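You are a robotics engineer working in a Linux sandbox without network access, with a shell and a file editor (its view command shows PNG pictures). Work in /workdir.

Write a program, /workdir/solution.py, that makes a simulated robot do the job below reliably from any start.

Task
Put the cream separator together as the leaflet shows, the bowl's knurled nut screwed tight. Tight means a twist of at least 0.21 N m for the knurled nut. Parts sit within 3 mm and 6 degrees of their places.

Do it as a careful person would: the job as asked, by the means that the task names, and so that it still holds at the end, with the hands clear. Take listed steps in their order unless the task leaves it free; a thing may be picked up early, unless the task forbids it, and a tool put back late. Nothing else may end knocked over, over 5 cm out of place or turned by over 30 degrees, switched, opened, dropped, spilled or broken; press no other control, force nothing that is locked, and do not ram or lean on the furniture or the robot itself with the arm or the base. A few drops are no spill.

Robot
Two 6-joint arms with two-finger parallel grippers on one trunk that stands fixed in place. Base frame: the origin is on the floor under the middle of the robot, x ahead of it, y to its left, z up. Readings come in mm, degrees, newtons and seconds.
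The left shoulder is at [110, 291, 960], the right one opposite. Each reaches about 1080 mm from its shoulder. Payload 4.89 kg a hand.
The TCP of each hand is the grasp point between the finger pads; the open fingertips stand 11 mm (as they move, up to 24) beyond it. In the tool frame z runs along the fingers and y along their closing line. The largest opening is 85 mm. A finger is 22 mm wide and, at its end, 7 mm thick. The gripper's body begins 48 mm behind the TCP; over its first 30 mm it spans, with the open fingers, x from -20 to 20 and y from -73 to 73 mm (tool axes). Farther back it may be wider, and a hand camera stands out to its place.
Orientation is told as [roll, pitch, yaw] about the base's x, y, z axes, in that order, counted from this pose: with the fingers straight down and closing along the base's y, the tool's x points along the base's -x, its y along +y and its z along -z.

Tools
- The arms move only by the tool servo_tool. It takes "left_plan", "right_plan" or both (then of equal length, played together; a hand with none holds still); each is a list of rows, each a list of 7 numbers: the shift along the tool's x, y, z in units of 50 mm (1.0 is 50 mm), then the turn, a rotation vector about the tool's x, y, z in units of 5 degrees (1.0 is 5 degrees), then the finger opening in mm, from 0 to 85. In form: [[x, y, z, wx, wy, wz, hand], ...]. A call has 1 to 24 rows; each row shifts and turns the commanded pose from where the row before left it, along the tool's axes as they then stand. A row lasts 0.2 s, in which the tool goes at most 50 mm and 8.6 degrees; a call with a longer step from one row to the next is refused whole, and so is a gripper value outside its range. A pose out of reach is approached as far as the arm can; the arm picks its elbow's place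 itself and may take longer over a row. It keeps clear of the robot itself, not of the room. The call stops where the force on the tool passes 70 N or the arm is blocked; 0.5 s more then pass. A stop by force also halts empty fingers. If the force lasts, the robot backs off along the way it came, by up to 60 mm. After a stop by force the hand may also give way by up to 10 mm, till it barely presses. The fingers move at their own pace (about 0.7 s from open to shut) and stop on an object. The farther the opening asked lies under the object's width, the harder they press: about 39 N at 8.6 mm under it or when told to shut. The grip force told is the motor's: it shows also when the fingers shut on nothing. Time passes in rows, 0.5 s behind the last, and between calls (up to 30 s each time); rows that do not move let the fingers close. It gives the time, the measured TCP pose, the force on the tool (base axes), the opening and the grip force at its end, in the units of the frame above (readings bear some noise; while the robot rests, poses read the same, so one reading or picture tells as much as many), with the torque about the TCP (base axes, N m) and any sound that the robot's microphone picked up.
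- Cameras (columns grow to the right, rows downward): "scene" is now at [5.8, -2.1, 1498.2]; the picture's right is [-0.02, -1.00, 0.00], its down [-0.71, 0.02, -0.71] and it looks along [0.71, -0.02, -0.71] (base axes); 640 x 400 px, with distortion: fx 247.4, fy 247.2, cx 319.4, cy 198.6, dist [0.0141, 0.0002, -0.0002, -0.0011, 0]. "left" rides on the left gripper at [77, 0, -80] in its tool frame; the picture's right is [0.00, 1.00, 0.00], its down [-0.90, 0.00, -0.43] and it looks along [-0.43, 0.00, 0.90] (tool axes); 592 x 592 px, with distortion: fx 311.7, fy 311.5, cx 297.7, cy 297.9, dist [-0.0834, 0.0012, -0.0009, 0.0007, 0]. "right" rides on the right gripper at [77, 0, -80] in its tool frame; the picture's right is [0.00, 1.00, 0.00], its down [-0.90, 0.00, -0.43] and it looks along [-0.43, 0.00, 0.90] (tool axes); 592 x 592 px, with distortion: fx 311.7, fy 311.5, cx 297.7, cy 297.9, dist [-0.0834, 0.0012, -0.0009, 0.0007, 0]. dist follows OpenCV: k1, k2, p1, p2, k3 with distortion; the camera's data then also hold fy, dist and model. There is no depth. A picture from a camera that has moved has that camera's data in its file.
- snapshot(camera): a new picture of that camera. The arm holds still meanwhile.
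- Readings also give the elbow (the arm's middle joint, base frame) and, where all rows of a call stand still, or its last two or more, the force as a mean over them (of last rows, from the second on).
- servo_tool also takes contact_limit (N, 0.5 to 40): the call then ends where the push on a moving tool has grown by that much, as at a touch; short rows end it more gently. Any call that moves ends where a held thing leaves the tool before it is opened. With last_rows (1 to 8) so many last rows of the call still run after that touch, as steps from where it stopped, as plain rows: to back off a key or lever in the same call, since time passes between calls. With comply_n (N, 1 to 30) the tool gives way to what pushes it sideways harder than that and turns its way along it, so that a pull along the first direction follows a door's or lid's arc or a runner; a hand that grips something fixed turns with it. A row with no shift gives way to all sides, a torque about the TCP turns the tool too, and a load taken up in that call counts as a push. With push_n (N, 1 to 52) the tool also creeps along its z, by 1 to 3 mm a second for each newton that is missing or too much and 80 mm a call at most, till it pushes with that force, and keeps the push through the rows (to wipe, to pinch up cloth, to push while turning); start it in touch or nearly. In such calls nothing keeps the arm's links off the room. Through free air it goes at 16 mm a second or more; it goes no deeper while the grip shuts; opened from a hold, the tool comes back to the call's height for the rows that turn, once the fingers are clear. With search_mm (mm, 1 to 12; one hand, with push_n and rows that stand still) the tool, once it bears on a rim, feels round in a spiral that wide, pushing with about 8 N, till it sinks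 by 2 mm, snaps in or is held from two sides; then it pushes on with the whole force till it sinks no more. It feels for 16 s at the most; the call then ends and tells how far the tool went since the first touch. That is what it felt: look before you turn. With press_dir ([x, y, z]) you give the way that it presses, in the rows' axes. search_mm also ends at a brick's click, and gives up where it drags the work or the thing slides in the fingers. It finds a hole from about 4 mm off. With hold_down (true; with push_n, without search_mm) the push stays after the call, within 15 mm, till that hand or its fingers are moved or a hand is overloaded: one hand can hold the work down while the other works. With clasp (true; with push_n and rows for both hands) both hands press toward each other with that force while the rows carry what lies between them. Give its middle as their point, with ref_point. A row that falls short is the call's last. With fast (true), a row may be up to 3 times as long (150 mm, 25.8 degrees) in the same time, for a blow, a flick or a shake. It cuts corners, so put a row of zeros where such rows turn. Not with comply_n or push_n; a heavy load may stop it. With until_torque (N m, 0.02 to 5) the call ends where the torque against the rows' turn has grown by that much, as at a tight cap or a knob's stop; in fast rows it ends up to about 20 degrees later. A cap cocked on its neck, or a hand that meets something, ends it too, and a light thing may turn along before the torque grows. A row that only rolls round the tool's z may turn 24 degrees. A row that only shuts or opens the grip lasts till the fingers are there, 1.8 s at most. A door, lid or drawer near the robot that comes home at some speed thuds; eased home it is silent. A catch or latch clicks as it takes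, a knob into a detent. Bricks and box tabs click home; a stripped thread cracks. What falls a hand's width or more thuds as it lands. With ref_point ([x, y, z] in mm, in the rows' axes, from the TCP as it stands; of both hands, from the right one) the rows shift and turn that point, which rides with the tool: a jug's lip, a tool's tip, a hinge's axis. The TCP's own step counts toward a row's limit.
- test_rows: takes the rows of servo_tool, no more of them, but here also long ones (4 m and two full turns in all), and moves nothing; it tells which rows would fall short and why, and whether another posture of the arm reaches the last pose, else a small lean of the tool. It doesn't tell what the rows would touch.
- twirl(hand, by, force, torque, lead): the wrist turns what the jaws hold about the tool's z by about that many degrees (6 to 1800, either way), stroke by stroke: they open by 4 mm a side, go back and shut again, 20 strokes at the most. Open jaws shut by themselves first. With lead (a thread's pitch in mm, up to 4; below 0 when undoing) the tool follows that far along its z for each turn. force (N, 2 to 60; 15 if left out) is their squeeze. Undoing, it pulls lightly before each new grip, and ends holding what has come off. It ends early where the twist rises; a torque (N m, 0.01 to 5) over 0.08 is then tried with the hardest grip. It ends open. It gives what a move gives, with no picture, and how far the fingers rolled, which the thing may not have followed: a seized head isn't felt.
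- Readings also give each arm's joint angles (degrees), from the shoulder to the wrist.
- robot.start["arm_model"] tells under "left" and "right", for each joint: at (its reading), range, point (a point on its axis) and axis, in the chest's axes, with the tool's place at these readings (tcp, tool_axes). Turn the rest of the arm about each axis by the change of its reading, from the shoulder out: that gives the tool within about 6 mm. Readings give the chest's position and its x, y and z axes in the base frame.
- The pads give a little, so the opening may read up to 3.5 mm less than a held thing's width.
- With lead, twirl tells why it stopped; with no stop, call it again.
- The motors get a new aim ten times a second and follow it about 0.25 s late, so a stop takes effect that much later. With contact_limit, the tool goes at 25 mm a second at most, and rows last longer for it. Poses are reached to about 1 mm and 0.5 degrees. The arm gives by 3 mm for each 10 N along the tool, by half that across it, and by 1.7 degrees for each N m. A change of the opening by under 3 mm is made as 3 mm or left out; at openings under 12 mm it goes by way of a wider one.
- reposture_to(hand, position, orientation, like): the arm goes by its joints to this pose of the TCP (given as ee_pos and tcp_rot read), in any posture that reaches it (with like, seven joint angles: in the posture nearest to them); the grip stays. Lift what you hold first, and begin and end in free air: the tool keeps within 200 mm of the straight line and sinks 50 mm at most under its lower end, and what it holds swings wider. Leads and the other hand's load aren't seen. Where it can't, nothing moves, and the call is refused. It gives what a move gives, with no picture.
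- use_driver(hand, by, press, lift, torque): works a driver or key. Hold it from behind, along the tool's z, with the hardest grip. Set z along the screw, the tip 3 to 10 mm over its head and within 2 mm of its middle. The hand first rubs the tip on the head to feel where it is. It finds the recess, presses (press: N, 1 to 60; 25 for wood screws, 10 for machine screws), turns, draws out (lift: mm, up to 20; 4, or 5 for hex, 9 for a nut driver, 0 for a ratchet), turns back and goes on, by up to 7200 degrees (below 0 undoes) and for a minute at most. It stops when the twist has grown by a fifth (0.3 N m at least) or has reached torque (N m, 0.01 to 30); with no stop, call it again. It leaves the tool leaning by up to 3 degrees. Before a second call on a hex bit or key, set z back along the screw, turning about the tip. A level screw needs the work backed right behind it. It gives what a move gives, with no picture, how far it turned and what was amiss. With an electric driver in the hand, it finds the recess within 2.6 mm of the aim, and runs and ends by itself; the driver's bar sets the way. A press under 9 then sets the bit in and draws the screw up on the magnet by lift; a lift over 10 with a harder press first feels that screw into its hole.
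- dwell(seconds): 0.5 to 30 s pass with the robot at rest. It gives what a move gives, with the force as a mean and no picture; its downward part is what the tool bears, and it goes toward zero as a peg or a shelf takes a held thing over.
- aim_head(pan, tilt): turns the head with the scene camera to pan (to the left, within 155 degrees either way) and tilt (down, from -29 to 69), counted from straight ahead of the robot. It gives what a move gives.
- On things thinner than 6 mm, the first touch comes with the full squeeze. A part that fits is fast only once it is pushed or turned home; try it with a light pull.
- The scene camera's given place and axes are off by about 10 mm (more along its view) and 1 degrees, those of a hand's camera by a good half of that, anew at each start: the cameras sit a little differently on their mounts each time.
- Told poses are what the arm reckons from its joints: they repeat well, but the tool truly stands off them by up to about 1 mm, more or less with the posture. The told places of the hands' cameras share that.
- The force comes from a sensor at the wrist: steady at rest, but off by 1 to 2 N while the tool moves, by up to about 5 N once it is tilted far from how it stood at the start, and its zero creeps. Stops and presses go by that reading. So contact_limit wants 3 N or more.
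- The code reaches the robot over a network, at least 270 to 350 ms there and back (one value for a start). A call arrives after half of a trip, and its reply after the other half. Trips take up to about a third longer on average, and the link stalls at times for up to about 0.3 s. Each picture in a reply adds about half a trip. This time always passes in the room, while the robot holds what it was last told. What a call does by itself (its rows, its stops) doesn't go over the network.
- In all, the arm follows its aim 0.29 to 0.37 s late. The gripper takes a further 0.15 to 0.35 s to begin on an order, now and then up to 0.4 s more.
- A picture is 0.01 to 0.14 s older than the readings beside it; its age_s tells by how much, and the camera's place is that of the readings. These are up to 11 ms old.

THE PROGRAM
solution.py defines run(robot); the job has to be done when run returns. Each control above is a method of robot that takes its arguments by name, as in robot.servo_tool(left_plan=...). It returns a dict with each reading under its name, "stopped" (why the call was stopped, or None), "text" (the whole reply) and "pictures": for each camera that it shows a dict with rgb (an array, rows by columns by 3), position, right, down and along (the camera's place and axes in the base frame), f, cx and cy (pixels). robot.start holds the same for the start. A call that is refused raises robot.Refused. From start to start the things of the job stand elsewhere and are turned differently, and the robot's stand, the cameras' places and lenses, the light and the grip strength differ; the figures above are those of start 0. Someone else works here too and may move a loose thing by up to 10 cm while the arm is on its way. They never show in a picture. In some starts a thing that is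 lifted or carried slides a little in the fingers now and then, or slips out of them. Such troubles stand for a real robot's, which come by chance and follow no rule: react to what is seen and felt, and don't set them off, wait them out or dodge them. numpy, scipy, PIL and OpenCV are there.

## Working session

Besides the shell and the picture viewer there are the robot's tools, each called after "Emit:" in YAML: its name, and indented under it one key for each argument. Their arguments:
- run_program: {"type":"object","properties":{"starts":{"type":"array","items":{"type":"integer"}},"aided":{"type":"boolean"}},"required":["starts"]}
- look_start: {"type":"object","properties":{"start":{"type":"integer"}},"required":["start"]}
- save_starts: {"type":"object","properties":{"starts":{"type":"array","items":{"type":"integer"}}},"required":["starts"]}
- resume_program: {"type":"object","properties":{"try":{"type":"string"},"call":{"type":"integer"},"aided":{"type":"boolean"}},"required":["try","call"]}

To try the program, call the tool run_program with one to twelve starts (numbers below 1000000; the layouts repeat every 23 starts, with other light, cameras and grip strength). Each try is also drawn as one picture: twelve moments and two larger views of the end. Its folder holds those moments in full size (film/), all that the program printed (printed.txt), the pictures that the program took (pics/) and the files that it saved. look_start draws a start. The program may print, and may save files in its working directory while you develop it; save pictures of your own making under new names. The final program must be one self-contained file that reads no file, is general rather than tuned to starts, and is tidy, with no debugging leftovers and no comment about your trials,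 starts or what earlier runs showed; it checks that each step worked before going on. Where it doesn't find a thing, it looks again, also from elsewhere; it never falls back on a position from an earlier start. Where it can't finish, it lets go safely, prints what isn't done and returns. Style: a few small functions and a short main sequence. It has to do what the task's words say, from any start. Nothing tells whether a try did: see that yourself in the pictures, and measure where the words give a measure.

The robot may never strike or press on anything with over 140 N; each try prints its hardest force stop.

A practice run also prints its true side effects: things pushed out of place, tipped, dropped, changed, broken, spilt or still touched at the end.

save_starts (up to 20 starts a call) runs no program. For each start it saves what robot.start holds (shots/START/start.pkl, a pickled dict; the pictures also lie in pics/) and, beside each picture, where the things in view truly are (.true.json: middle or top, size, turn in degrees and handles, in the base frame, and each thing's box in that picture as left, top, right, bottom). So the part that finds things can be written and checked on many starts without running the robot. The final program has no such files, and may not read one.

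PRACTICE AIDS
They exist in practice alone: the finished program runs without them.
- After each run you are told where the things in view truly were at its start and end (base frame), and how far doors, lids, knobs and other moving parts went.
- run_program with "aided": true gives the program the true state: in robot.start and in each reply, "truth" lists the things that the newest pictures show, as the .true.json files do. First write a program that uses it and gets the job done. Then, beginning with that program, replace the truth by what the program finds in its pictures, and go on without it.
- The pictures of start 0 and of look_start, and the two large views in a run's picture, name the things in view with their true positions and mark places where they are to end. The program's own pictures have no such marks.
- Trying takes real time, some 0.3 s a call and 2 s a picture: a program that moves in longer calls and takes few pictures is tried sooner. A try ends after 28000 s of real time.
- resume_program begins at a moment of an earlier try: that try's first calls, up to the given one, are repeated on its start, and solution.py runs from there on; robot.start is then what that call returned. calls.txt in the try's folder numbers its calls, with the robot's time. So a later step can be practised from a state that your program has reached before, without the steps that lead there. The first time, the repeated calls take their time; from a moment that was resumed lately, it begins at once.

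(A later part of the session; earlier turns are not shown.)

Emit:
run_program:
  starts: [11,4]

```text
start 11: the program ran to its end; ended at 169 s after 526 calls; force stops 0; side effects: none; picture: runs/024_start11/film.png
truly, at the start (base frame, mm): bowl base middle [657.0, 472.0, 781.0], turned -161.0 degrees; rubber seal middle [836.0, 255.0, 766.0], turned -91.0 degrees; cone disc middle [665.0, 172.0, 771.0], turned -91.0 degrees; cone disc middle [666.0, 257.0, 771.0], turned -91.0 degrees; cone disc middle [667.0, 342.0, 771.0], turned -91.0 degrees; cone disc middle [750.0, 171.0, 771.0], turned -91.0 degrees; cone disc middle [751.0, 256.0, 771.0], turned -91.0 degrees; cone disc middle [752.0, 341.0, 771.0], turned -91.0 degrees; necked top disc middle [835.0, 170.0, 778.0], turned -91.0 degrees; bowl hood middle [771.0, 539.0, 768.0], turned -5.0 degrees; skim milk spout middle [679.0, -297.0, 777.0], turned 106.0 degrees; cream spout middle [943.0, -220.0, 765.0], turned 173.0 degrees; float chamber middle [668.0, -563.0, 763.0], turned -160.0 degrees; float middle [619.0, 46.0, 756.0], turned -149.0 degrees; milk tank middle [972.0, -558.0, 791.0], turned -66.0 degrees; tap peg middle [792.0, 445.0, 747.0], turned -5.0 degrees
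truly, at the end (base frame, mm): bowl base middle [657.0, 472.0, 781.0], turned -161.0 degrees; rubber seal middle [836.0, 255.0, 766.0], turned -91.0 degrees; cone disc middle [665.0, 172.0, 771.0], turned -91.0 degrees; cone disc middle [666.0, 257.0, 771.0], turned -91.0 degrees; cone disc middle [667.0, 342.0, 771.0], turned -91.0 degrees; cone disc middle [750.0, 171.0, 771.0], turned -91.0 degrees; cone disc middle [751.0, 256.0, 771.0], turned -91.0 degrees; cone disc middle [752.0, 341.0, 771.0], turned -91.0 degrees; necked top disc middle [835.0, 170.0, 778.0], turned -91.0 degrees; bowl hood middle [771.0, 539.0, 768.0], turned -5.0 degrees; skim milk spout middle [679.0, -297.0, 777.0], turned 106.0 degrees; cream spout middle [943.0, -220.0, 765.0], turned 173.0 degrees; float chamber middle [668.0, -563.0, 763.0], turned -160.0 degrees; float middle [619.0, 46.0, 756.0], turned -149.0 degrees; milk tank middle [972.0, -558.0, 791.0], turned -66.0 degrees; tap peg middle [792.0, 445.0, 747.0], turned -5.0 degrees

start 4: the program ran to its end; ended at 204 s after 526 calls; force stops 0; side effects: none; picture: runs/024_start4/film.png
truly, at the start (base frame, mm): bowl base middle [689.0, 388.0, 781.0], turned 112.0 degrees; rubber seal middle [813.0, 190.0, 766.0], turned -93.0 degrees; cone disc middle [639.0, 115.0, 771.0], turned -93.0 degrees; cone disc middle [644.0, 200.0, 771.0], turned -93.0 degrees; cone disc middle [649.0, 285.0, 771.0], turned -93.0 degrees; cone disc middle [724.0, 110.0, 771.0], turned -93.0 degrees; cone disc middle [729.0, 195.0, 771.0], turned -93.0 degrees; cone disc middle [733.0, 280.0, 771.0], turned -93.0 degrees; necked top disc middle [808.0, 105.0, 778.0], turned -93.0 degrees; bowl hood middle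 [918.0, 284.0, 768.0], turned -167.0 degrees; skim milk spout middle [722.0, -225.0, 777.0], turned -179.0 degrees; cream spout middle [1028.0, -259.0, 765.0], turned -10.0 degrees; float chamber middle [693.0, -477.0, 763.0], turned 169.0 degrees; float middle [882.0, -127.0, 756.0], turned 158.0 degrees; milk tank middle [924.0, -538.0, 791.0], turned -144.0 degrees; tap peg middle [713.0, 466.0, 747.0], turned 120.0 degrees
truly, at the end (base frame, mm): bowl base middle [689.0, 388.0, 781.0], turned 112.0 degrees; rubber seal middle [813.0, 190.0, 766.0], turned -93.0 degrees; cone disc middle [639.0, 115.0, 771.0], turned -93.0 degrees; cone disc middle [644.0, 200.0, 771.0], turned -93.0 degrees; cone disc middle [649.0, 285.0, 771.0], turned -93.0 degrees; cone disc middle [724.0, 110.0, 771.0], turned -93.0 degrees; cone disc middle [729.0, 195.0, 771.0], turned -93.0 degrees; cone disc middle [733.0, 280.0, 771.0], turned -93.0 degrees; necked top disc middle [808.0, 105.0, 778.0], turned -93.0 degrees; bowl hood middle [918.0, 284.0, 768.0], turned -167.0 degrees; skim milk spout middle [722.0, -225.0, 777.0], turned -179.0 degrees; cream spout middle [1028.0, -259.0, 765.0], turned -10.0 degrees; float chamber middle [693.0, -477.0, 763.0], turned 169.0 degrees; float middle [882.0, -127.0, 756.0], turned 158.0 degrees; milk tank middle [924.0, -538.0, 791.0], turned -144.0 degrees; tap peg middle [713.0, 466.0, 747.0], turned 120.0 degrees
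```

```bash
cd /workdir && wc -l src/*.py dev/*.py
```

```text
   223 src/10_motion.py
   153 src/20_shapes.py
   351 src/30_vision.py
   343 src/40_bench.py
   221 src/50_hands.py
   273 src/60_work.py
   181 src/90_main.py
    24 dev/ba.py
    55 dev/base.py
    13 dev/chk.py
    17 dev/col.py
    17 dev/drops.py
    50 dev/dry.py
     8 dev/ed.py
    66 dev/exp.py
    30 dev/exp_bowl.py
    36 dev/exp_flat.py
    66 dev/exp_main.py
    33 dev/exp_put.py
    20 dev/exp_rows.py
    80 dev/fitlab.py
    42 dev/hook.py
    18 dev/lint.py
    15 dev/mont.py
    57 dev/off.py
    16 dev/show.py
    10 dev/t1.py
     9 dev/t2.py
     5 dev/t3.py
     5 dev/t4.py
    16 dev/t5.py
    20 dev/t_bench.py
    21 dev/t_cal.py
    44 dev/t_dims.py
    19 dev/t_loc.py
    11 dev/t_loc2.py
     7 dev/t_path.py
    37 dev/t_peg.py
    26 dev/t_ring.py
    18 dev/t_search.py
    10 dev/tr.py
  2666 total
```

```bash
cd /workdir && cat src/10_motion.py
```

```text
"""Assembles the cream separator in the order of its leaflet."""
from contextlib import suppress
from copy import copy
from dataclasses import dataclass, replace
from itertools import product

import cv2
import numpy as np
from scipy import ndimage
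from scipy.optimize import least_squares
from scipy.spatial.transform import Rotation

TABLE, BOARD = 740.0, 750.0
UP = np.array([0.0, 0.0, 1.0])
FINGERS_DOWN = np.diag([-1.0, 1.0, -1.0])
CAMERA_IN_TOOL = np.array([77.0, 0.0, -80.0])


class Trouble(Exception):
    """A step did not go as planned."""


# ---------------------------------------------------------------- geometry

def turn(vector):
    """Rotation matrix of a rotation vector in degrees."""
    return cv2.Rodrigues(np.radians(np.asarray(vector, float)))[0]


def turn_vector(matrix):
    return Rotation.from_matrix(matrix).as_rotvec(degrees=True)


def wrap(degrees):
    return (degrees + 180.0) % 360.0 - 180.0


def heading(vector):
    return np.degrees(np.arctan2(vector[1], vector[0]))


def towards(degrees):
    return np.array([np.cos(np.radians(degrees)), np.sin(np.radians(degrees)), 0.0])


def unit(vectors):
    return vectors / np.maximum(np.linalg.norm(vectors, axis=-1, keepdims=True), 1e-9)


def angle_between(a, b):
    return np.degrees(np.arctan2(np.linalg.norm(np.cross(a, b)), a @ b))


def apart(a, b):
    """The distance between places, seen from above."""
    return np.linalg.norm((np.asarray(a)[..., :2] - np.asarray(b)[..., :2]), axis=-1)


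def in_chunks(function, items):
    return np.concatenate([function(some) for some in np.array_split(items, len(items) // 1000 + 1)])


def swing(a, b):
    """The least rotation that takes direction a to direction b."""
    return turn(unit(np.cross(a, b)) * angle_between(a, b))


@dataclass
class Pose:
    p: np.ndarray
    R: np.ndarray

    def __matmul__(self, other):
        return Pose(self.p + self.R @ other.p, self.R @ other.R)

    def inverse(self):
        return Pose(-self.R.T @ self.p, self.R.T)

    def apply(self, points):
        return np.asarray(points) @ self.R.T + self.p

    def shifted(self, shift):
        return Pose(self.p + shift, self.R)

    def at_height(self, z):
        return self.shifted((z - self.p[2]) * UP)


def upright(x, y, z, yaw=0.0):
    return Pose(np.array([x, y, z], float), turn(yaw * UP))


def tool_axes(yaw, lean=0.0, roll=0.0):
    """Fingers down, their tips swung by lean away from the camera and by roll along the closing line."""
    return turn(yaw * UP) @ turn([roll, 0, 0]) @ turn([0, -lean, 0]) @ FINGERS_DOWN


# ---------------------------------------------------------------- arms

class Arm:
    def __init__(self, robot, side):
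        self.robot, self.side = robot, side
        self.sign = 1 if side == "left" else -1
        self.base = np.array([60.0, 420.0 * self.sign, 960.0])
        self.mount, self.green, self.hold = np.zeros(6), None, None
        self.left_limit = 470.0
        self.read(robot.start)
        self.opening = min(self.width, 85.0)

    def read(self, reply):
        angles = Rotation.from_euler("xyz", reply[self.side + "_tcp_rot"], degrees=True)
        self.pose = Pose(np.array(reply[self.side + "_ee_pos"], float), angles.as_matrix() @ FINGERS_DOWN)
        self.force = np.array(reply[self.side + "_force"], float)
        self.moment = np.array(reply[self.side + "_moment"], float)
        self.width = reply[self.side + "_grip_width"]
        self.reply = reply
        return reply

    def bearing(self, point):
        return heading(np.asarray(point)[:2] - self.base[:2])

    def posture(self, pose):
        """The wrist's middle, the way that the arm points, the wrist's link and the forearm's end, from the base."""
        wrist = pose.p - 242 * pose.R[:, 2] - self.base
        ahead = towards(heading(wrist) + self.sign * np.degrees(np.arcsin(134 / max(np.hypot(*wrist[:2]), 135))))
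        fingers = pose.R[:, 2]
        link = unit(fingers @ ahead * UP - fingers[2] * ahead)
        end = wrist - 100 * link
        return wrist, ahead, link, end @ ahead * ahead + end[2] * UP

    def spare(self, pose):
        """Roughly how many mm the arm has to spare at this pose; below 0 it cannot take it."""
        wrist, _, link, end = self.posture(pose)
        roll = np.degrees(np.arccos(np.clip(-link @ pose.R[:, 0], -1, 1)))
        return min(815 - np.linalg.norm(end), 3 * (168 - roll), np.hypot(*wrist[:2]) - 250,
                   self.left_limit - 8 - self.base[1] - end[1])

    def links(self, pose):
        """Points along the middle of the forearm and the wrist."""
        wrist, ahead, link, end = self.posture(pose)
        along = np.linalg.norm(end) / 2 + 18
        elbow = along * unit(end) + np.sqrt(max(425 ** 2 - along ** 2, 0)) * unit(end @ ahead * UP - end[2] * ahead)
        joints = elbow, end, wrist - 100 * link, wrist
        return self.base + np.vstack([np.linspace(a, b, 8) for a, b in zip(joints, joints[1:])])

    def off_wall(self, pose, margin=0.0):
        """The pose, shifted to the right as far as is needed to keep the forearm off the wall."""
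        while (excess := self.base[1] + self.posture(pose)[3][1] + margin - self.left_limit) > 0.5:
            pose = pose.shifted([0, -excess, 0])
        return pose

    def reachable(self, pose):
        """The pose, drawn off the wall and in toward the shoulder as far as is needed."""
        for _ in range(80):
            pose = self.off_wall(pose, 13)
            if np.linalg.norm(self.posture(pose)[3]) < 809:
                break
            pose = pose.shifted(-4 * towards(self.bearing(pose.p)))
        return pose

    def yaw_and_lean(self, pose):
        """Splits an orientation into a yaw within the wrist's range and the rest."""
        level = swing(pose.R[:, 2], -UP) @ pose.R
        bearing = self.bearing(pose.p - 242 * pose.R[:, 2])
        yaw = bearing + wrap(heading(-level[:, 0]) - bearing)
        return yaw, turn_vector(turn(-yaw * UP) @ pose.R @ FINGERS_DOWN)

    def line(self, start, end, step):
        """Poses along a straight line, eased at both ends."""
        (yaw0, lean0), (yaw1, lean1) = self.yaw_and_lean(start), self.yaw_and_lean(end)
        angle = np.hypot(yaw1 - yaw0, np.linalg.norm(lean1 - lean0))
        count = int(np.ceil(max(np.linalg.norm(end.p - start.p) / step, angle / 7.5, 1)))
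        shares = np.cumsum([0.5] + [1.0] * (count - 1) + [0.5]) / count if count > 1 else [1.0]
        return [Pose(start.p + s * (end.p - start.p),
                     turn((yaw0 + s * (yaw1 - yaw0)) * UP) @ turn(lean0 + s * (lean1 - lean0)) @ FINGERS_DOWN)
                for s in shares]

    def send(self, rows, **options):
        plan = [[float(v) for v in row] + [float(self.opening)] for row in rows]
        return self.read(self.robot.servo_tool(**{self.side + "_plan": plan}, **options))

    def follow(self, waypoints, **options):
        """Goes along poses that lie close together; false if the hand was stopped or fell short."""
        path = [self.pose]
        for waypoint in map(self.off_wall, waypoints + waypoints[-1:]):
            path += self.line(path[-1], waypoint, 48) if np.linalg.norm(waypoint.p - path[-1].p) > 48 else [waypoint]
        for first in range(0, len(path) - 1, 24):
            leg = path[first:first + 25]
            steps = [a.inverse() @ b for a, b in zip(leg, leg[1:])]
            self.send([[*(s.p / 50), *(turn_vector(s.R) / 5)] for s in steps], **options)
            if self.reply["stopped"] or np.linalg.norm(self.pose.p - leg[-1].p) > 8:
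                return False
        return True

    def move(self, *poses, step=45.0, **options):
        """Goes straight from pose to pose; false if the hand was stopped or fell short."""
        path = [self.pose]
        for pose in poses:
            path += self.line(path[-1], pose, step)
        return self.follow(path[1:], **options)

    def roam(self, *poses):
        """Like move, through free air, and only as far as the arm reaches."""
        path = [self.pose]
        for pose in poses:
            path += self.line(path[-1], self.reachable(pose), 45)
        return self.follow([self.reachable(pose) for pose in path[1:]])

    def settle(self, pose):
        """Goes to a pose nearby and takes out what is left of the error."""
        for share in (1.0, 0.7, 0.7):
            miss = pose.p - self.pose.p
            if np.linalg.norm(miss[:2]) < 0.55 and abs(miss[2]) < 1:
                break
            if not self.move(pose.shifted((share - 1) * miss), step=10.0, contact_limit=8):
                raise Trouble("the hand has met something")

    def grip(self, opening):
        self.opening = float(np.clip(opening, 0, 85))
        self.send([[0] * 6] * 3)

    def look(self):
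        return View(self.robot.snapshot(camera=self.side)["pictures"][self.side], self)
```

```bash
cd /workdir && cat src/20_shapes.py src/30_vision.py
```

```text
# ---------------------------------------------------------------- the parts

GREEN, GREY, WOOD, GOLD, BLUE, RED, BLACK = range(7)
TINTS = np.array([[0, 0], [0.24, 0.12], [0.52, -0.35], [0.55, -0.9], [-0.25, 0.65], [1.1, 0.05]], np.float32)


def circle(radius, z, count):
    angles = np.arange(count) * 2 * np.pi / count
    return np.c_[radius * np.cos(angles), radius * np.sin(angles), np.full(count, z)]


class Shape:
    """A turned part: its section as (radius, height) corners, and which of them show as edges."""

    def __init__(self, name, section, edges, colour, patches, rest=TABLE):
        self.name, self.colour, self.rest = name, colour, rest
        self.section = np.array(section, float)
        self.radius, self.height = self.section.max(0)
        self.solid = np.zeros((int(self.height * 4) + 2, int(self.radius * 4) + 2), np.uint8)
        cv2.fillPoly(self.solid, [np.round(self.section * 4).astype(np.int32)], 1)
        underneath = np.maximum.accumulate(self.solid[::-1])[::-1][::2, ::2]
        self.gaps = cv2.distanceTransform(1 - np.pad(underneath, (0, 200)), cv2.DIST_L2, 5) / 2
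        self.points = np.vstack([circle(r, z, int(np.clip(2 * r, 24, 90))) for r, z in self.section[edges]])
        self.tangents = unit(np.cross(UP, self.points))
        self.patches = np.vstack([circle(r, z, 12) for r, z in patches])

    def distance(self, points):
        """Roughly how far points (in the part's frame) are from the part and from the room under it."""
        spots = np.round(2 * np.c_[points[:, 2], apart(points, 0 * UP)]).astype(int)
        return self.gaps[tuple(spots.clip(0, np.array(self.gaps.shape) - 1).T)]

    def outline(self, eye):
        """Points on the edges that this eye may see, and their tangents."""
        return self.points, self.tangents

    def contains(self, points):
        column = np.round(np.hypot(points[..., 0], points[..., 1]) * 4).astype(int)
        row = np.round(points[..., 2] * 4).astype(int)
        rows, columns = self.solid.shape
        inside = (row >= 0) & (row < rows) & (column < columns)
        return inside & (self.solid[row.clip(0, rows - 1), column.clip(0, columns - 1)] > 0)

    def hides(self, points, eye):
        """Which of these points the part itself hides from the eye (all in its own frame)."""
        depths = np.arange(1.5, 2 * self.radius + self.height, 1.0)[:, None]
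        return in_chunks(lambda some: self.contains(some[:, None] + unit(eye - some)[:, None] * depths).any(1), points)


class AllRound(Shape):
    """A part as it shows from any side: with all its corners, and with the lines along its flanks."""

    def __init__(self, shape):
        corners = shape.section
        sides = [(a, b) for a, b in zip(corners, np.roll(corners, -1, 0)) if a[0] + b[0] and np.hypot(*(b - a)) > 6]
        middles = [(a + b) / 2 + 0.4 * unit(b - a)[::-1] * [1, -1] for a, b in sides]
        super().__init__(shape.name, corners, [1], shape.colour, middles)
        distinct = corners[(corners[:, 0] > 0) & (apart(corners, np.roll(corners, -1, 0)) > 1.5)]
        self.points = np.vstack([circle(r, z, int(30 + r / 2)) for r, z in distinct])
        self.tangents = unit(np.cross(UP, self.points))
        self.flanks = [(a, b) for a, b in sides if b[1] > a[1] + 5]

    def outline(self, eye):
        points, tangents = [self.points], [self.tangents]
        for a, b in self.flanks:
            outward, upward = unit(b - a)
            cosine = (upward * a[0] + outward * (eye[2] - a[1])) / (upward * np.hypot(*eye[:2]) + 1e-6)
            line = np.linspace(a, b, int(np.hypot(*(b - a)) / 2))[1:-1] + 0.4 * np.array([upward, -outward])
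            for sign in (-1, 1) if abs(cosine) < 1 else ():
                plane = np.array([towards(heading(eye) + sign * np.degrees(np.arccos(cosine))), UP])
                points.append(line @ plane)
                tangents.append(np.tile(unit(b - a) @ plane, (len(line), 1)))
        return np.vstack(points), np.vstack(tangents)


class Peg(Shape):
    """The tap peg: its tip at the origin, its shaft along z and the long side of its head along x."""
    HEAD, CORE, ROUND, SHAFT = 110 * UP, np.array([15.7, 4.1, 6.9]), 3.0, 5.75

    def __init__(self):
        super().__init__("tap peg", [(0, 0), (6, 0), (6, 100), (20, 100), (20, 120), (0, 120)], [1], RED, [(0, 0)])
        self.patches = np.array([[5.8 * x, 5.8 * y, z] for x, y, _ in circle(1, 0, 8) for z in range(10, 95, 12)])

    def distance(self, points):
        head = np.abs(points - self.HEAD) - self.CORE
        shaft = np.stack([np.hypot(points[..., 0], points[..., 1]) - self.SHAFT, np.abs(points[..., 2] - 55) - 55], -1)
        return np.minimum(*(np.linalg.norm(np.maximum(d, 0), axis=-1) for d in (head, shaft + self.ROUND))) - self.ROUND

    def contains(self, points):
        return self.distance(points) < -0.4

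    def outline(self, eye):
        side = unit(np.cross(UP, eye))
        marks = [(sign * self.SHAFT * side + z * UP, UP) for sign in (-1, 1) for z in range(8, 98, 5)]
        down = unit(np.cross(side, eye - 4 * UP))
        down *= -np.sign(down[2])
        end = self.ROUND * (UP + down) + (self.SHAFT - self.ROUND) * unit(down * [1, 1, 0])
        marks += [(end + k * side, side) for k in np.linspace(-1, 1, 5)]
        for axis, half, count in zip(np.eye(3), self.CORE, (12, 4, 6)):
            across = unit(np.cross(axis, eye - self.HEAD))
            for normal, share in product((across, -across), np.linspace(-0.85, 0.85, count)):
                ridge = self.HEAD + np.sign(normal.round(6)) * self.CORE + self.ROUND * normal
                marks.append((ridge + share * half * axis, axis))
        return tuple(np.array(column) for column in zip(*marks))


HOUSING = Shape("housing", [(0, 0), (88, 0), (88, 15), (66.8, 77), (56, 77), (56, 81), (52, 85.8), (11, 85.8),
                            (11, 93), (5, 93), (5, 110), (0, 115)], [3, 5, 6, 8], RED, [(62, 77)])
BASE = Shape("bowl base", [(6.5, 0), (34, 0), (34, 10), (28, 10), (28.1, 11.4), (11.6, 29.2), (8.8, 29.2), (8.8, 80),
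                           (5, 83), (0, 83), (0, 22), (5, 22)], [2, 4, 5, 8], GREY, [(20, 21), (31, 10)])
SEAL = Shape("rubber seal", [(29.8, 2), (32, 0), (33.9, 2), (32, 4)], [0, 2], BLACK, [(32, 3.5)], TABLE + 24)
DISC = Shape("cone disc", [(27, 0), (28, 0), (28, 1.7), (12.6, 17.5), (9.6, 17.5), (9.6, 16.2), (12.4, 16.2)],
             [2, 3, 4], GREY, [(21, 9)], TABLE + 22)
TOP_DISC = Shape("necked top disc", [(27, 0), (28, 0), (28, 1.7), (12.5, 17.5), (12.5, 33), (9.7, 33), (9.7, 17)],
                 [2, 3, 4, 5], GOLD, [(21, 9)], TABLE + 22)
HOOD = Shape("bowl hood", [(30, 0), (34, 0), (34, 22.3), (17, 39.6), (17, 57), (9.4, 57), (9.4, 38), (30, 20)],
             [2, 3, 4, 5], GREY, [(25, 31), (13, 57)])
NUT = Shape("knurled nut", [(9, 0), (15.8, 0), (15.8, 11.3), (8.8, 12.4)], [1, 2, 3], GOLD, [(12.5, 12)])
SKIM = Shape("skim milk spout", [(58.5, 0), (62, 0), (62, 62.7), (58.7, 62.7), (58.5, 36), (23.5, 74), (23.5, 71),
                                 (58.5, 30)], [1, 2, 3, 5], GREY, [(35, 62), (60, 62)])
CREAM = Shape("cream spout", [(58.5, 0), (62, 0), (62, 50), (58.5, 50), (58.5, 12), (22, 33), (20, 32.5), (58.5, 6)],
              [2, 3, 6], GOLD, [(35, 25), (60, 50)])
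CHAMBER = Shape("float chamber", [(0, 0), (56, 0), (56, 6), (62, 6), (62, 10.1), (30, 11.8), (29.2, 47.2), (26.8, 47.2),
                                  (26.8, 11), (0, 11)], [4, 5, 6, 7], GREY, [(45, 11.5), (28, 47.3)])
FLOAT = Shape("float", [(0, 0), (23, 0), (23, 11.7), (20.2, 15.6), (6.3, 16), (6.3, 30), (5.1, 32), (0, 32)],
              [2, 3, 6], BLUE, [(15, 16)])
TANK = Shape("milk tank", [(0, 0), (25, 0), (25, 12), (42, 14), (79.5, 42), (87.5, 101), (91, 101), (91, 102.8),
                           (84.7, 102.8), (77, 43), (42.9, 15.8), (0, 15)], [7, 8, 9, 10], GREY,
             [(57, 31), (87.5, 103)])
PEG = Peg()
STAND = Shape("stand", [(0, 0), (12.5, 0), (12.5, 37), (8, 43), (0, 43)], [2], WOOD, [(4, 43)])
COUNTS = {TANK: 1, SKIM: 1, CREAM: 1, CHAMBER: 1, FLOAT: 1, HOOD: 1, BASE: 1, TOP_DISC: 1, SEAL: 1, DISC: 6, NUT: 1,
          PEG: 1}
ALL_ROUND = {shape: shape if shape in (SEAL, PEG) else AllRound(shape) for shape in COUNTS}
PIPES = {SKIM: np.linspace([72, 0, 44.5], [136, 0, 38.5], 9), CREAM: np.linspace([72, 0, 19], [136, 0, 13.5], 9)}
PIPE_RADII = np.linspace(10.3, 8.6, 9)


@dataclass(eq=False)
class Seat:
    """A step of the leaflet: the height of the part's foot when home and when it first enters, and its guide."""
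    shape: Shape
    height: float
    entry: float
    guide: Shape = HOUSING
    yaws: tuple = tuple(range(0, 360, 10))


BOWL = [Seat(BASE, 833, 855), Seat(SEAL, 843, 916), *(Seat(DISC, 847.7 + 2.9 * i, 916) for i in range(6)),
        Seat(TOP_DISC, 865, 916), Seat(HOOD, 847.3, 916), Seat(NUT, 912.8, 916)]
TOWER = [Seat(SKIM, 817.2, 917, yaws=(90,)), Seat(CREAM, 873.1, 917, SKIM, (-90,)), Seat(CHAMBER, 916, 924, CREAM),
         Seat(FLOAT, 927, 964, CHAMBER), Seat(TANK, 951, 964, CHAMBER), Seat(PEG, 967, 990, TANK, (-90, 90))]


# ---------------------------------------------------------------- seeing

def fingertip(opening):
    """How far the fingertips stand beyond the TCP at this opening."""
    return np.sqrt(57.15 ** 2 - (opening / 2 - 5.5) ** 2) - 32.85


def mount_pose(mount):
    return Pose(mount[:3], turn(mount[3:]))


def alignment(field, normals):
    """1 where an edge of the picture has this normal, -1 where it runs across."""
    nx, ny = normals[..., 0], normals[..., 1]
    return field[..., 0] * (nx * nx - ny * ny) + field[..., 1] * 2 * nx * ny


class View:
    """A picture of a hand's camera, with colours told relative to the table's green."""

    def __init__(self, picture, arm):
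        self.arm, self.tool, self.opening = arm, arm.pose, arm.width
        self.told = Pose(arm.pose.apply(CAMERA_IN_TOOL),
                         np.array([picture[k] for k in ("right", "down", "along")], float).T)
        self.focal = np.array([picture["f"], picture["fy"]])
        self.centre = np.array([picture["cx"], picture["cy"]])
        self.dist = np.array(picture["dist"], float)
        self.size = np.array(picture["rgb"].shape[1::-1])
        smooth = cv2.GaussianBlur(picture["rgb"].astype(np.float32), (0, 0), 0.8) + 4
        tint = np.log(smooth[..., [0, 2]] / smooth[..., 1:2])
        if arm.green is None:
            table = (tint < -0.04).all(2) & (smooth[..., 1] > 40)
            arm.green = np.median(tint[table], 0), np.median(smooth[table, 1])
        tint -= arm.green[0]
        self.labels = np.argmin([((tint - colour) ** 2).sum(2) for colour in TINTS], 0).astype(np.uint8)
        light = smooth.max(2)
        around = cv2.morphologyEx(light, cv2.MORPH_CLOSE, np.ones((21, 21)))
        self.dark = light < np.minimum(0.62 * around, 0.75 * arm.green[1])
        self.image = smooth * np.float32(95 / arm.green[1])
        gx, gy = (cv2.Sobel(20 * np.sqrt(self.image), -1, *order, scale=1 / 8) for order in ((1, 0), (0, 1)))
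        field = np.dstack([(gx * gx - gy * gy).sum(2), 2 * (gx * gy).sum(2)])
        self.field = cv2.GaussianBlur(field / (np.linalg.norm(field, axis=2, keepdims=True) + 25), (0, 0), 0.8)

    def mask(self, colour):
        return self.dark if colour == BLACK else self.labels == colour

    @property
    def eye(self):
        return self.told @ mount_pose(self.arm.mount)

    def project(self, points, eye=None):
        local = (eye or self.eye).inverse().apply(points)
        flat = (local[..., :2] / np.maximum(local[..., 2:], 1.0)).clip(-1.6, 1.6)
        x, y = flat[..., 0], flat[..., 1]
        k1, k2, p1, p2, k3 = self.dist
        r2 = x * x + y * y
        gain = 1 + r2 * (k1 + r2 * (k2 + r2 * k3))
        return self.centre + self.focal * np.stack([x * gain + 2 * p1 * x * y + p2 * (r2 + 2 * x * x),
                                                    y * gain + 2 * p2 * x * y + p1 * (r2 + 2 * y * y)], -1)

    def on_plane(self, pixels, z):
        matrix = np.array([[self.focal[0], 0, self.centre[0]], [0, self.focal[1], self.centre[1]], [0, 0, 1]])
        flat = cv2.undistortPoints(np.array(pixels, float).reshape(-1, 1, 2), matrix, self.dist)[:, 0]
        rays = np.c_[flat, np.ones(len(flat))] @ self.eye.R.T
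        return self.eye.p + rays * (z - self.eye.p[2]) / np.minimum(rays[:, 2:], -1e-3)

    def at(self, image, pixels):
        spots = np.round(pixels).astype(int).clip(0, self.size - 1)
        return image[spots[..., 1], spots[..., 0]]

    def shows(self, points):
        """Which points lie in the picture and not behind the gripper."""
        pixels = self.project(points)
        seen = ((pixels > 4) & (pixels < self.size - 5)).all(-1)
        eye, local = (self.tool.inverse().apply(p) for p in (self.eye.p, points))
        half, tip = self.opening / 2, fingertip(self.opening) + 1
        for low, high in (((-13, half - 1, -30), (13, half + 14, tip)), ((-13, -half - 14, -30), (13, 1 - half, tip)),
                          ((-20, -75, -150), (20, 75, -24))):
            with np.errstate(divide="ignore", invalid="ignore"):
                a, b = (low - eye) / (local - eye), (high - eye) / (local - eye)
            enter, leave = np.minimum(a, b).max(-1), np.maximum(a, b).min(-1)
            seen &= ~((enter < leave) & (enter < 1) & (leave > 0))
        return seen

    def covered(self, things, margin=3):
        """The mask of what these parts cover."""
        mask = np.zeros(self.size[::-1], np.uint8)
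        for shape, pose in things:
            rings = np.vstack([circle(max(r + margin, 0), z, 24) for r, z in shape.section])
            cv2.fillConvexPoly(mask, cv2.convexHull(self.project(pose.apply(rings)).astype(np.int32)), 1)
        return mask > 0

    def normals(self, points, tangents):
        pixels = self.project(points)
        along = unit(self.project(points + 0.2 * tangents) - pixels)
        return pixels, np.stack([along[..., 1], -along[..., 0]], -1)

    def edges(self, pixels, normals, window):
        """Offset along each normal to the best edge within the window, and that edge's strength."""
        offsets = np.arange(-np.ceil(window) - 1, np.ceil(window) + 1.1, 0.5)
        across = normals[:, ::-1] * [-1, 1]
        lines = [((pixels + k * across)[:, None] + offsets[:, None] * normals[:, None]).astype(np.float32)
                 for k in (-1.5, 0, 1.5)]
        profile = sum(cv2.remap(self.image, line, None, cv2.INTER_CUBIC) for line in lines) / 3
        slope = np.linalg.norm(profile[:, 2:] - profile[:, :-2], axis=2)
        before, here, after, offsets = slope[:, :-2], slope[:, 1:-1], slope[:, 2:], offsets[2:-2]
        peaks = here * (here >= before) * (here >= after)
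        best = np.arange(len(pixels)), (np.sqrt(peaks) * np.exp(-(offsets / window) ** 2)).argmax(1)
        bend = np.minimum(before[best] - 2 * here[best] + after[best], -1e-6)
        return offsets[best[1]] + (0.25 * (before[best] - after[best]) / bend).clip(-0.5, 0.5), peaks[best]


def visible(view, shape, pose, points, screens=()):
    """Which of a part's own points show; screens are other (shape, pose) pairs in the way."""
    world = pose.apply(points)
    seen = view.shows(world)
    for other, place in ((shape, pose), *screens):
        local, eye = (place.inverse().apply(p) for p in (world, view.eye.p))
        if other is not shape or place is not pose:
            ahead = np.linalg.norm(local, axis=1, keepdims=True) - other.radius - other.height / 2
            local = local + unit(eye - local) * np.maximum(ahead, 0)
        seen &= ~other.hides(local, eye)
    return seen


@dataclass
class Trace:
    """Edges in a view that go with points of a part."""
    view: View
    points: np.ndarray
    pixels: np.ndarray
    normals: np.ndarray
    weights: np.ndarray

    def errors(self, pose, eye=None):
        return ((self.view.project(pose.apply(self.points), eye) - self.pixels) * self.normals).sum(1)


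def trace(view, shape, pose, window, screens=()):
    points, tangents = shape.outline(pose.inverse().apply(view.eye.p))
    seen = visible(view, shape, pose, points, screens)
    if seen.sum() < 15:
        return None
    pixels, normals = view.normals(pose.apply(points[seen]), tangents[seen] @ pose.R.T)
    offsets, strength = view.edges(pixels, normals, window)
    return Trace(view, points[seen], pixels + offsets[:, None] * normals, normals, ((strength - 2) / 7).clip(0, 1))


@dataclass
class Sighting:
    pose: Pose
    match: float
    colour: float
    share: float

    @property
    def worth(self):
        return self.match * min(self.colour / 0.7, 1) * min(self.share / 0.6, 1)


def best_of(sightings):
    return max(sightings, key=lambda sighting: sighting.worth, default=None)


def appraise(found, shape, pose, screens):
    """The shares of a part's edges that are matched, of its faces that have its colour, and of it that shows."""
    view, eye = found.view, pose.inverse().apply(found.view.eye.p)
    aligned = alignment(unit(view.at(view.field, found.pixels)), found.normals) > 0.75
    hits = (np.abs(found.errors(pose)) < 0.9) * aligned * np.minimum(2 * found.weights, 1)
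    patches = shape.patches[visible(view, shape, pose, shape.patches, screens)]
    colours = view.at(view.mask(shape.colour), view.project(pose.apply(patches)))
    bare = ~shape.hides(shape.outline(eye)[0], eye)
    return hits.mean(), colours.sum() / max(len(colours), 4), len(hits) / max(bare.sum(), 1)


def fit(views, shape, start, shift=(5, 5, 0), tilt=(0, 0, 0), screens=(), windows=(4, 2.5, 1.5, 1.5), frame=None):
    """Fits a part's edges to the pictures; it may be off by so much along and about the axes of the frame."""
    def posed(change):
        return frame @ Pose(change[:3], turn(change[3:])) @ local

    def errors(change):
        return np.concatenate([found.errors(posed(change)) for found in traces])

    frame = frame or upright(*start.p)
    local, change = frame.inverse() @ start, np.zeros(6)
    prior = np.diag(1 / np.square(np.r_[shift, tilt] + 0.01))
    for window in windows:
        traces = [found for view in views if (found := trace(view, shape, posed(change), window, screens))]
        if not traces:
            return Sighting(start, 0, 0, 0)
        for _ in range(2):
            misses = errors(change)
            slopes = np.stack([(errors(change + d) - misses) * 100 for d in np.eye(6) / 100], 1)
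            weighted = slopes.T * np.concatenate([found.weights for found in traces]) / (1 + (3 * misses / window) ** 2)
            change -= np.linalg.solve(weighted @ slopes + prior, weighted @ misses + prior @ change)
    return Sighting(posed(change), *np.mean([appraise(found, shape, posed(change), screens) for found in traces], 0))


def hunt(view, shape, start, shift, tilt, screens=(), frame=None):
    """Like fit, for a part that may be far off: tries many poses by chance and narrows down on the likeliest."""
    frame = frame or upright(*start.p)
    seen = fit([view], shape, start, np.minimum(shift, 2), np.minimum(tilt, 3), screens, frame=frame)
    points, tangents = shape.outline(start.inverse().apply(view.eye.p))
    shown = np.flatnonzero(visible(view, shape, start, points, screens))
    if seen.match > 0.72 or len(shown) < 15:
        return seen
    local, shown = frame.inverse() @ start, shown[::len(shown) // 80 + 1]
    points, tangents = local.apply(points[shown]), tangents[shown] @ local.R.T
    chance, others = np.random.default_rng(0), []
    for reach in (0.3, 0.6, 1.0):
        changes = np.zeros((1, 6))
        for scale, blur in ((reach, 5), (0.3 * reach, 3), (0.1, 1.5), (0.03, 0.5)):
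            changes = chance.choice(changes, 1500) + scale * np.r_[shift, tilt] * chance.standard_normal((1500, 6))
            turns = Rotation.from_rotvec(changes[:, 3:], degrees=True).as_matrix().transpose(0, 2, 1)
            moved = frame.apply(points @ turns + changes[:, None, :3])
            pixels, normals = view.normals(moved, tangents @ turns @ frame.R.T)
            scores = alignment(view.at(cv2.GaussianBlur(view.field, (0, 0), blur), pixels), normals).mean(1)
            changes = changes[np.argsort(-scores)[:60]]
        others += [fit([view], shape, frame @ Pose(change[:3], turn(change[3:])) @ local,
                       np.minimum(shift, 2), np.minimum(tilt, 3), screens, frame=frame) for change in changes[:2]]
    other = best_of(others)
    return other if other.worth > seen.worth + 0.03 else seen


def edge_scores(view, shape, places):
    """How well the picture's edges run along those of the standing part, for many places at once."""
    pixels, normals = view.normals(places[:, None] + shape.points[::2], shape.tangents[::2])
    return alignment(view.at(view.field, pixels), normals).mean(1)


def lying_peg(head, bearing, on_edge):
    """The peg on the table with its head here and its tip toward the bearing."""
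    rise = 19.3 if on_edge else 7.2
    axes = turn(bearing * UP) @ turn([0, np.degrees((rise - 6.1) / 106) - 90, 0]) @ turn((0 if on_edge else 90) * UP)
    return Pose(np.r_[head[:2], TABLE + rise] - axes @ PEG.HEAD, axes)


def fit_lying_peg(view, pose, screens=(), windows=(4, 2.5, 1.5, 1.5)):
    return fit([view], PEG, pose, (5, 5, 0), (0, 0, 4), screens, windows, upright(*pose.apply(PEG.HEAD)))


def search_peg(view, centre, span, allowed):
    """Sightings of the lying peg: a red bar with a wide end and nothing red beside it."""
    red = view.mask(RED)
    heads = view.on_plane(np.r_[np.argwhere(red[::2, ::2])[:, ::-1] * 2, [view.centre]], TABLE + 12)
    heads = heads[np.unique(np.round(heads / 3), axis=0, return_index=True)[1]]
    heads = heads[(np.linalg.norm(heads[:, :2] - centre[:2], axis=1) < 1.4 * span + 110) & allowed(heads)]
    if not len(heads):
        return []
    inside = [(x, 0, -6) for x in range(14, 108, 10)] + [(0, y, 0) for y in (-6, 0, 6)]
    outside = [(x, y, -8) for x in range(30, 110, 15) for y in (-13, 13)] + [(122, 0, -8), (-20, 0, -5)]
    bearings = np.arange(0, 360, 3)

    def share(marks, bearing):
        return view.at(red, view.project(heads[:, None] + np.array(marks) @ turn(bearing * UP).T)).mean(1)

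    scores = np.array([share(inside, bearing) - share(outside, bearing) for bearing in bearings])
    row, column = np.unravel_index(scores.argmax(), scores.shape)
    if scores.max() < 0.45:
        return []
    ends = (heads[column], bearings[row]), (heads[column] + 100 * towards(bearings[row]), bearings[row] + 180)
    seen = [fit_lying_peg(view, lying_peg(head + slide * towards(bearing), bearing, on_edge), (), (6, 4, 2.5, 1.5))
            for (head, bearing), slide, on_edge in product(ends, (-7, 0, 7), (False, True))]
    return sorted(seen, key=lambda sighting: -sighting.worth)[:2]


def search(view, shape, centre, span, foot, most, allowed=lambda places: np.ones(len(places), bool)):
    """Sightings of a part that rests at the height foot within span mm of a place, the best first."""
    if shape is PEG:
        return search_peg(view, centre, span, allowed)
    step = max(2 * (view.eye.p[2] - foot - shape.height / 2) / view.focal[0], 1.0)
    offsets = np.arange(-span, span + step, step)
    places = np.stack(np.meshgrid(centre[0] + offsets, centre[1] + offsets, [foot]), -1).reshape(-1, 3)
    near = np.pad(cv2.dilate(view.mask(shape.colour).astype(np.uint8), np.ones((3, 3)))[1:-1, 1:-1], 1)
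    for patches, share in ((shape.patches[:12:6], 0.4), (shape.patches[::2], 0.5)):
        shares = in_chunks(lambda some: view.at(near, view.project(some[:, None] + patches)).mean(1), places)
        places = places[shares > share]
    places = places[view.shows(places + shape.height * UP) & allowed(places)]
    if not len(places):
        return []
    scores = in_chunks(lambda some: edge_scores(view, shape, some), places)
    sightings = []
    while len(sightings) < most and scores.max() > 0.1:
        best = places[scores.argmax()]
        sightings.append(fit([view], shape, upright(*best), (5, 5, 1)))
        scores[np.linalg.norm(places - best, axis=1) < 0.7 * shape.radius] = 0
    return sorted(sightings, key=lambda sighting: -sighting.worth)


def attitudes(count):
    """Attitudes whose z axes are spread evenly all round, and whose x axes are level."""
    tilts = np.degrees(np.arccos(np.linspace(1, -1, count)))
    return [turn(137.5 * i * UP) @ turn([tilt, 0, 0]) for i, tilt in enumerate(tilts)]


def match_map(view, field, shape, pose, shifts):
    """How well the picture's edges run along the part's outline when that is shifted by so many pixels."""
    eye = pose.inverse().apply(view.eye.p)
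    points, tangents = (marks[::2] for marks in shape.outline(eye))
    bare = ~shape.hides(points, eye)
    pixels, normals = view.normals(pose.apply(points[bare]), tangents[bare] @ pose.R.T)
    return alignment(view.at(field, pixels + shifts[:, None]), normals).sum(1) / (bare.sum() + 30)


def locate(views, shape, centre, screens):
    """The likeliest sighting of a part that lies in any attitude, with its middle near this place."""
    middles = centre + (20 + shape.radius / 3) * np.array(list(product(np.linspace(-1, 1, 25), repeat=3)))
    middle, fields, shifts = shape.height / 2 * UP, [], []
    for view in views:
        fields.append(cv2.GaussianBlur(view.field * ~view.covered(screens, -2)[..., None], (0, 0), 2))
        pixels = 3 * np.round((view.project(middles) - view.project(centre)) / 3)
        shifts.append(np.unique(pixels, axis=0, return_inverse=True))
    guesses = []
    for axes in attitudes(400):
        scores = sum(match_map(view, field, shape, Pose(centre - axes @ middle, axes), distinct)[index.ravel()]
                     for view, field, (distinct, index) in zip(views, fields, shifts))
        guesses.append((scores.max(), Pose(middles[scores.argmax()] - axes @ middle, axes)))
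    poses = []
    for _, pose in sorted(guesses, key=lambda guess: -guess[0]):
        if len(poses) < 25 and all(angle_between(pose.R[:, 2], other.R[:, 2]) > 12 for other in poses):
            poses.append(pose)
    seen = [fit(views, shape, pose, (5, 5, 5), (8, 8, 8), (), (6, 4, 3, 2, 1.5), upright(*pose.apply(middle)))
            for pose in poses]
    log('  locate', [(round(Thing(shape, s.pose).tilt), round(s.match, 2)) for s in sorted(seen, key=lambda s: -s.match)[:8]]) #DBG
    return max(seen, key=lambda sighting: sighting.match)


def calibrate(arm, sightings):
    """Finds how the camera sits on its mount from (view, shape, pose, key); one key is one standing part."""
    keys = list({key: pose.p.copy() for _, _, pose, key in sightings}.items())
    index = {key: i for i, (key, _) in enumerate(keys)}
    values = np.r_[arm.mount, np.ravel([place[:2] for _, place in keys])]

    def standing(values, shape, key):
        return upright(*values[6 + 2 * index[key]:8 + 2 * index[key]], shape.rest)

    def residuals(values):
        errors = [t.errors(standing(values, shape, key), t.view.told @ mount_pose(values[:6])) * t.weights
                  for t, shape, key in traces if t]
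        return np.concatenate(errors + [values[:6] / [6, 6, 8, 0.6, 0.6, 0.6]])

    traces = [(trace(view, shape, pose, 2), shape, key) for view, shape, pose, key in sightings]
    for loss in ("soft_l1", "cauchy"):
        solution = least_squares(residuals, values, loss=loss, f_scale=0.5, x_scale="jac", max_nfev=25)
        values = solution.x
        arm.mount = values[:6]
        traces = [(trace(view, shape, standing(values, shape, key), 1.5), shape, key)
                  for view, shape, _, key in sightings]
    return values[6:8]
```

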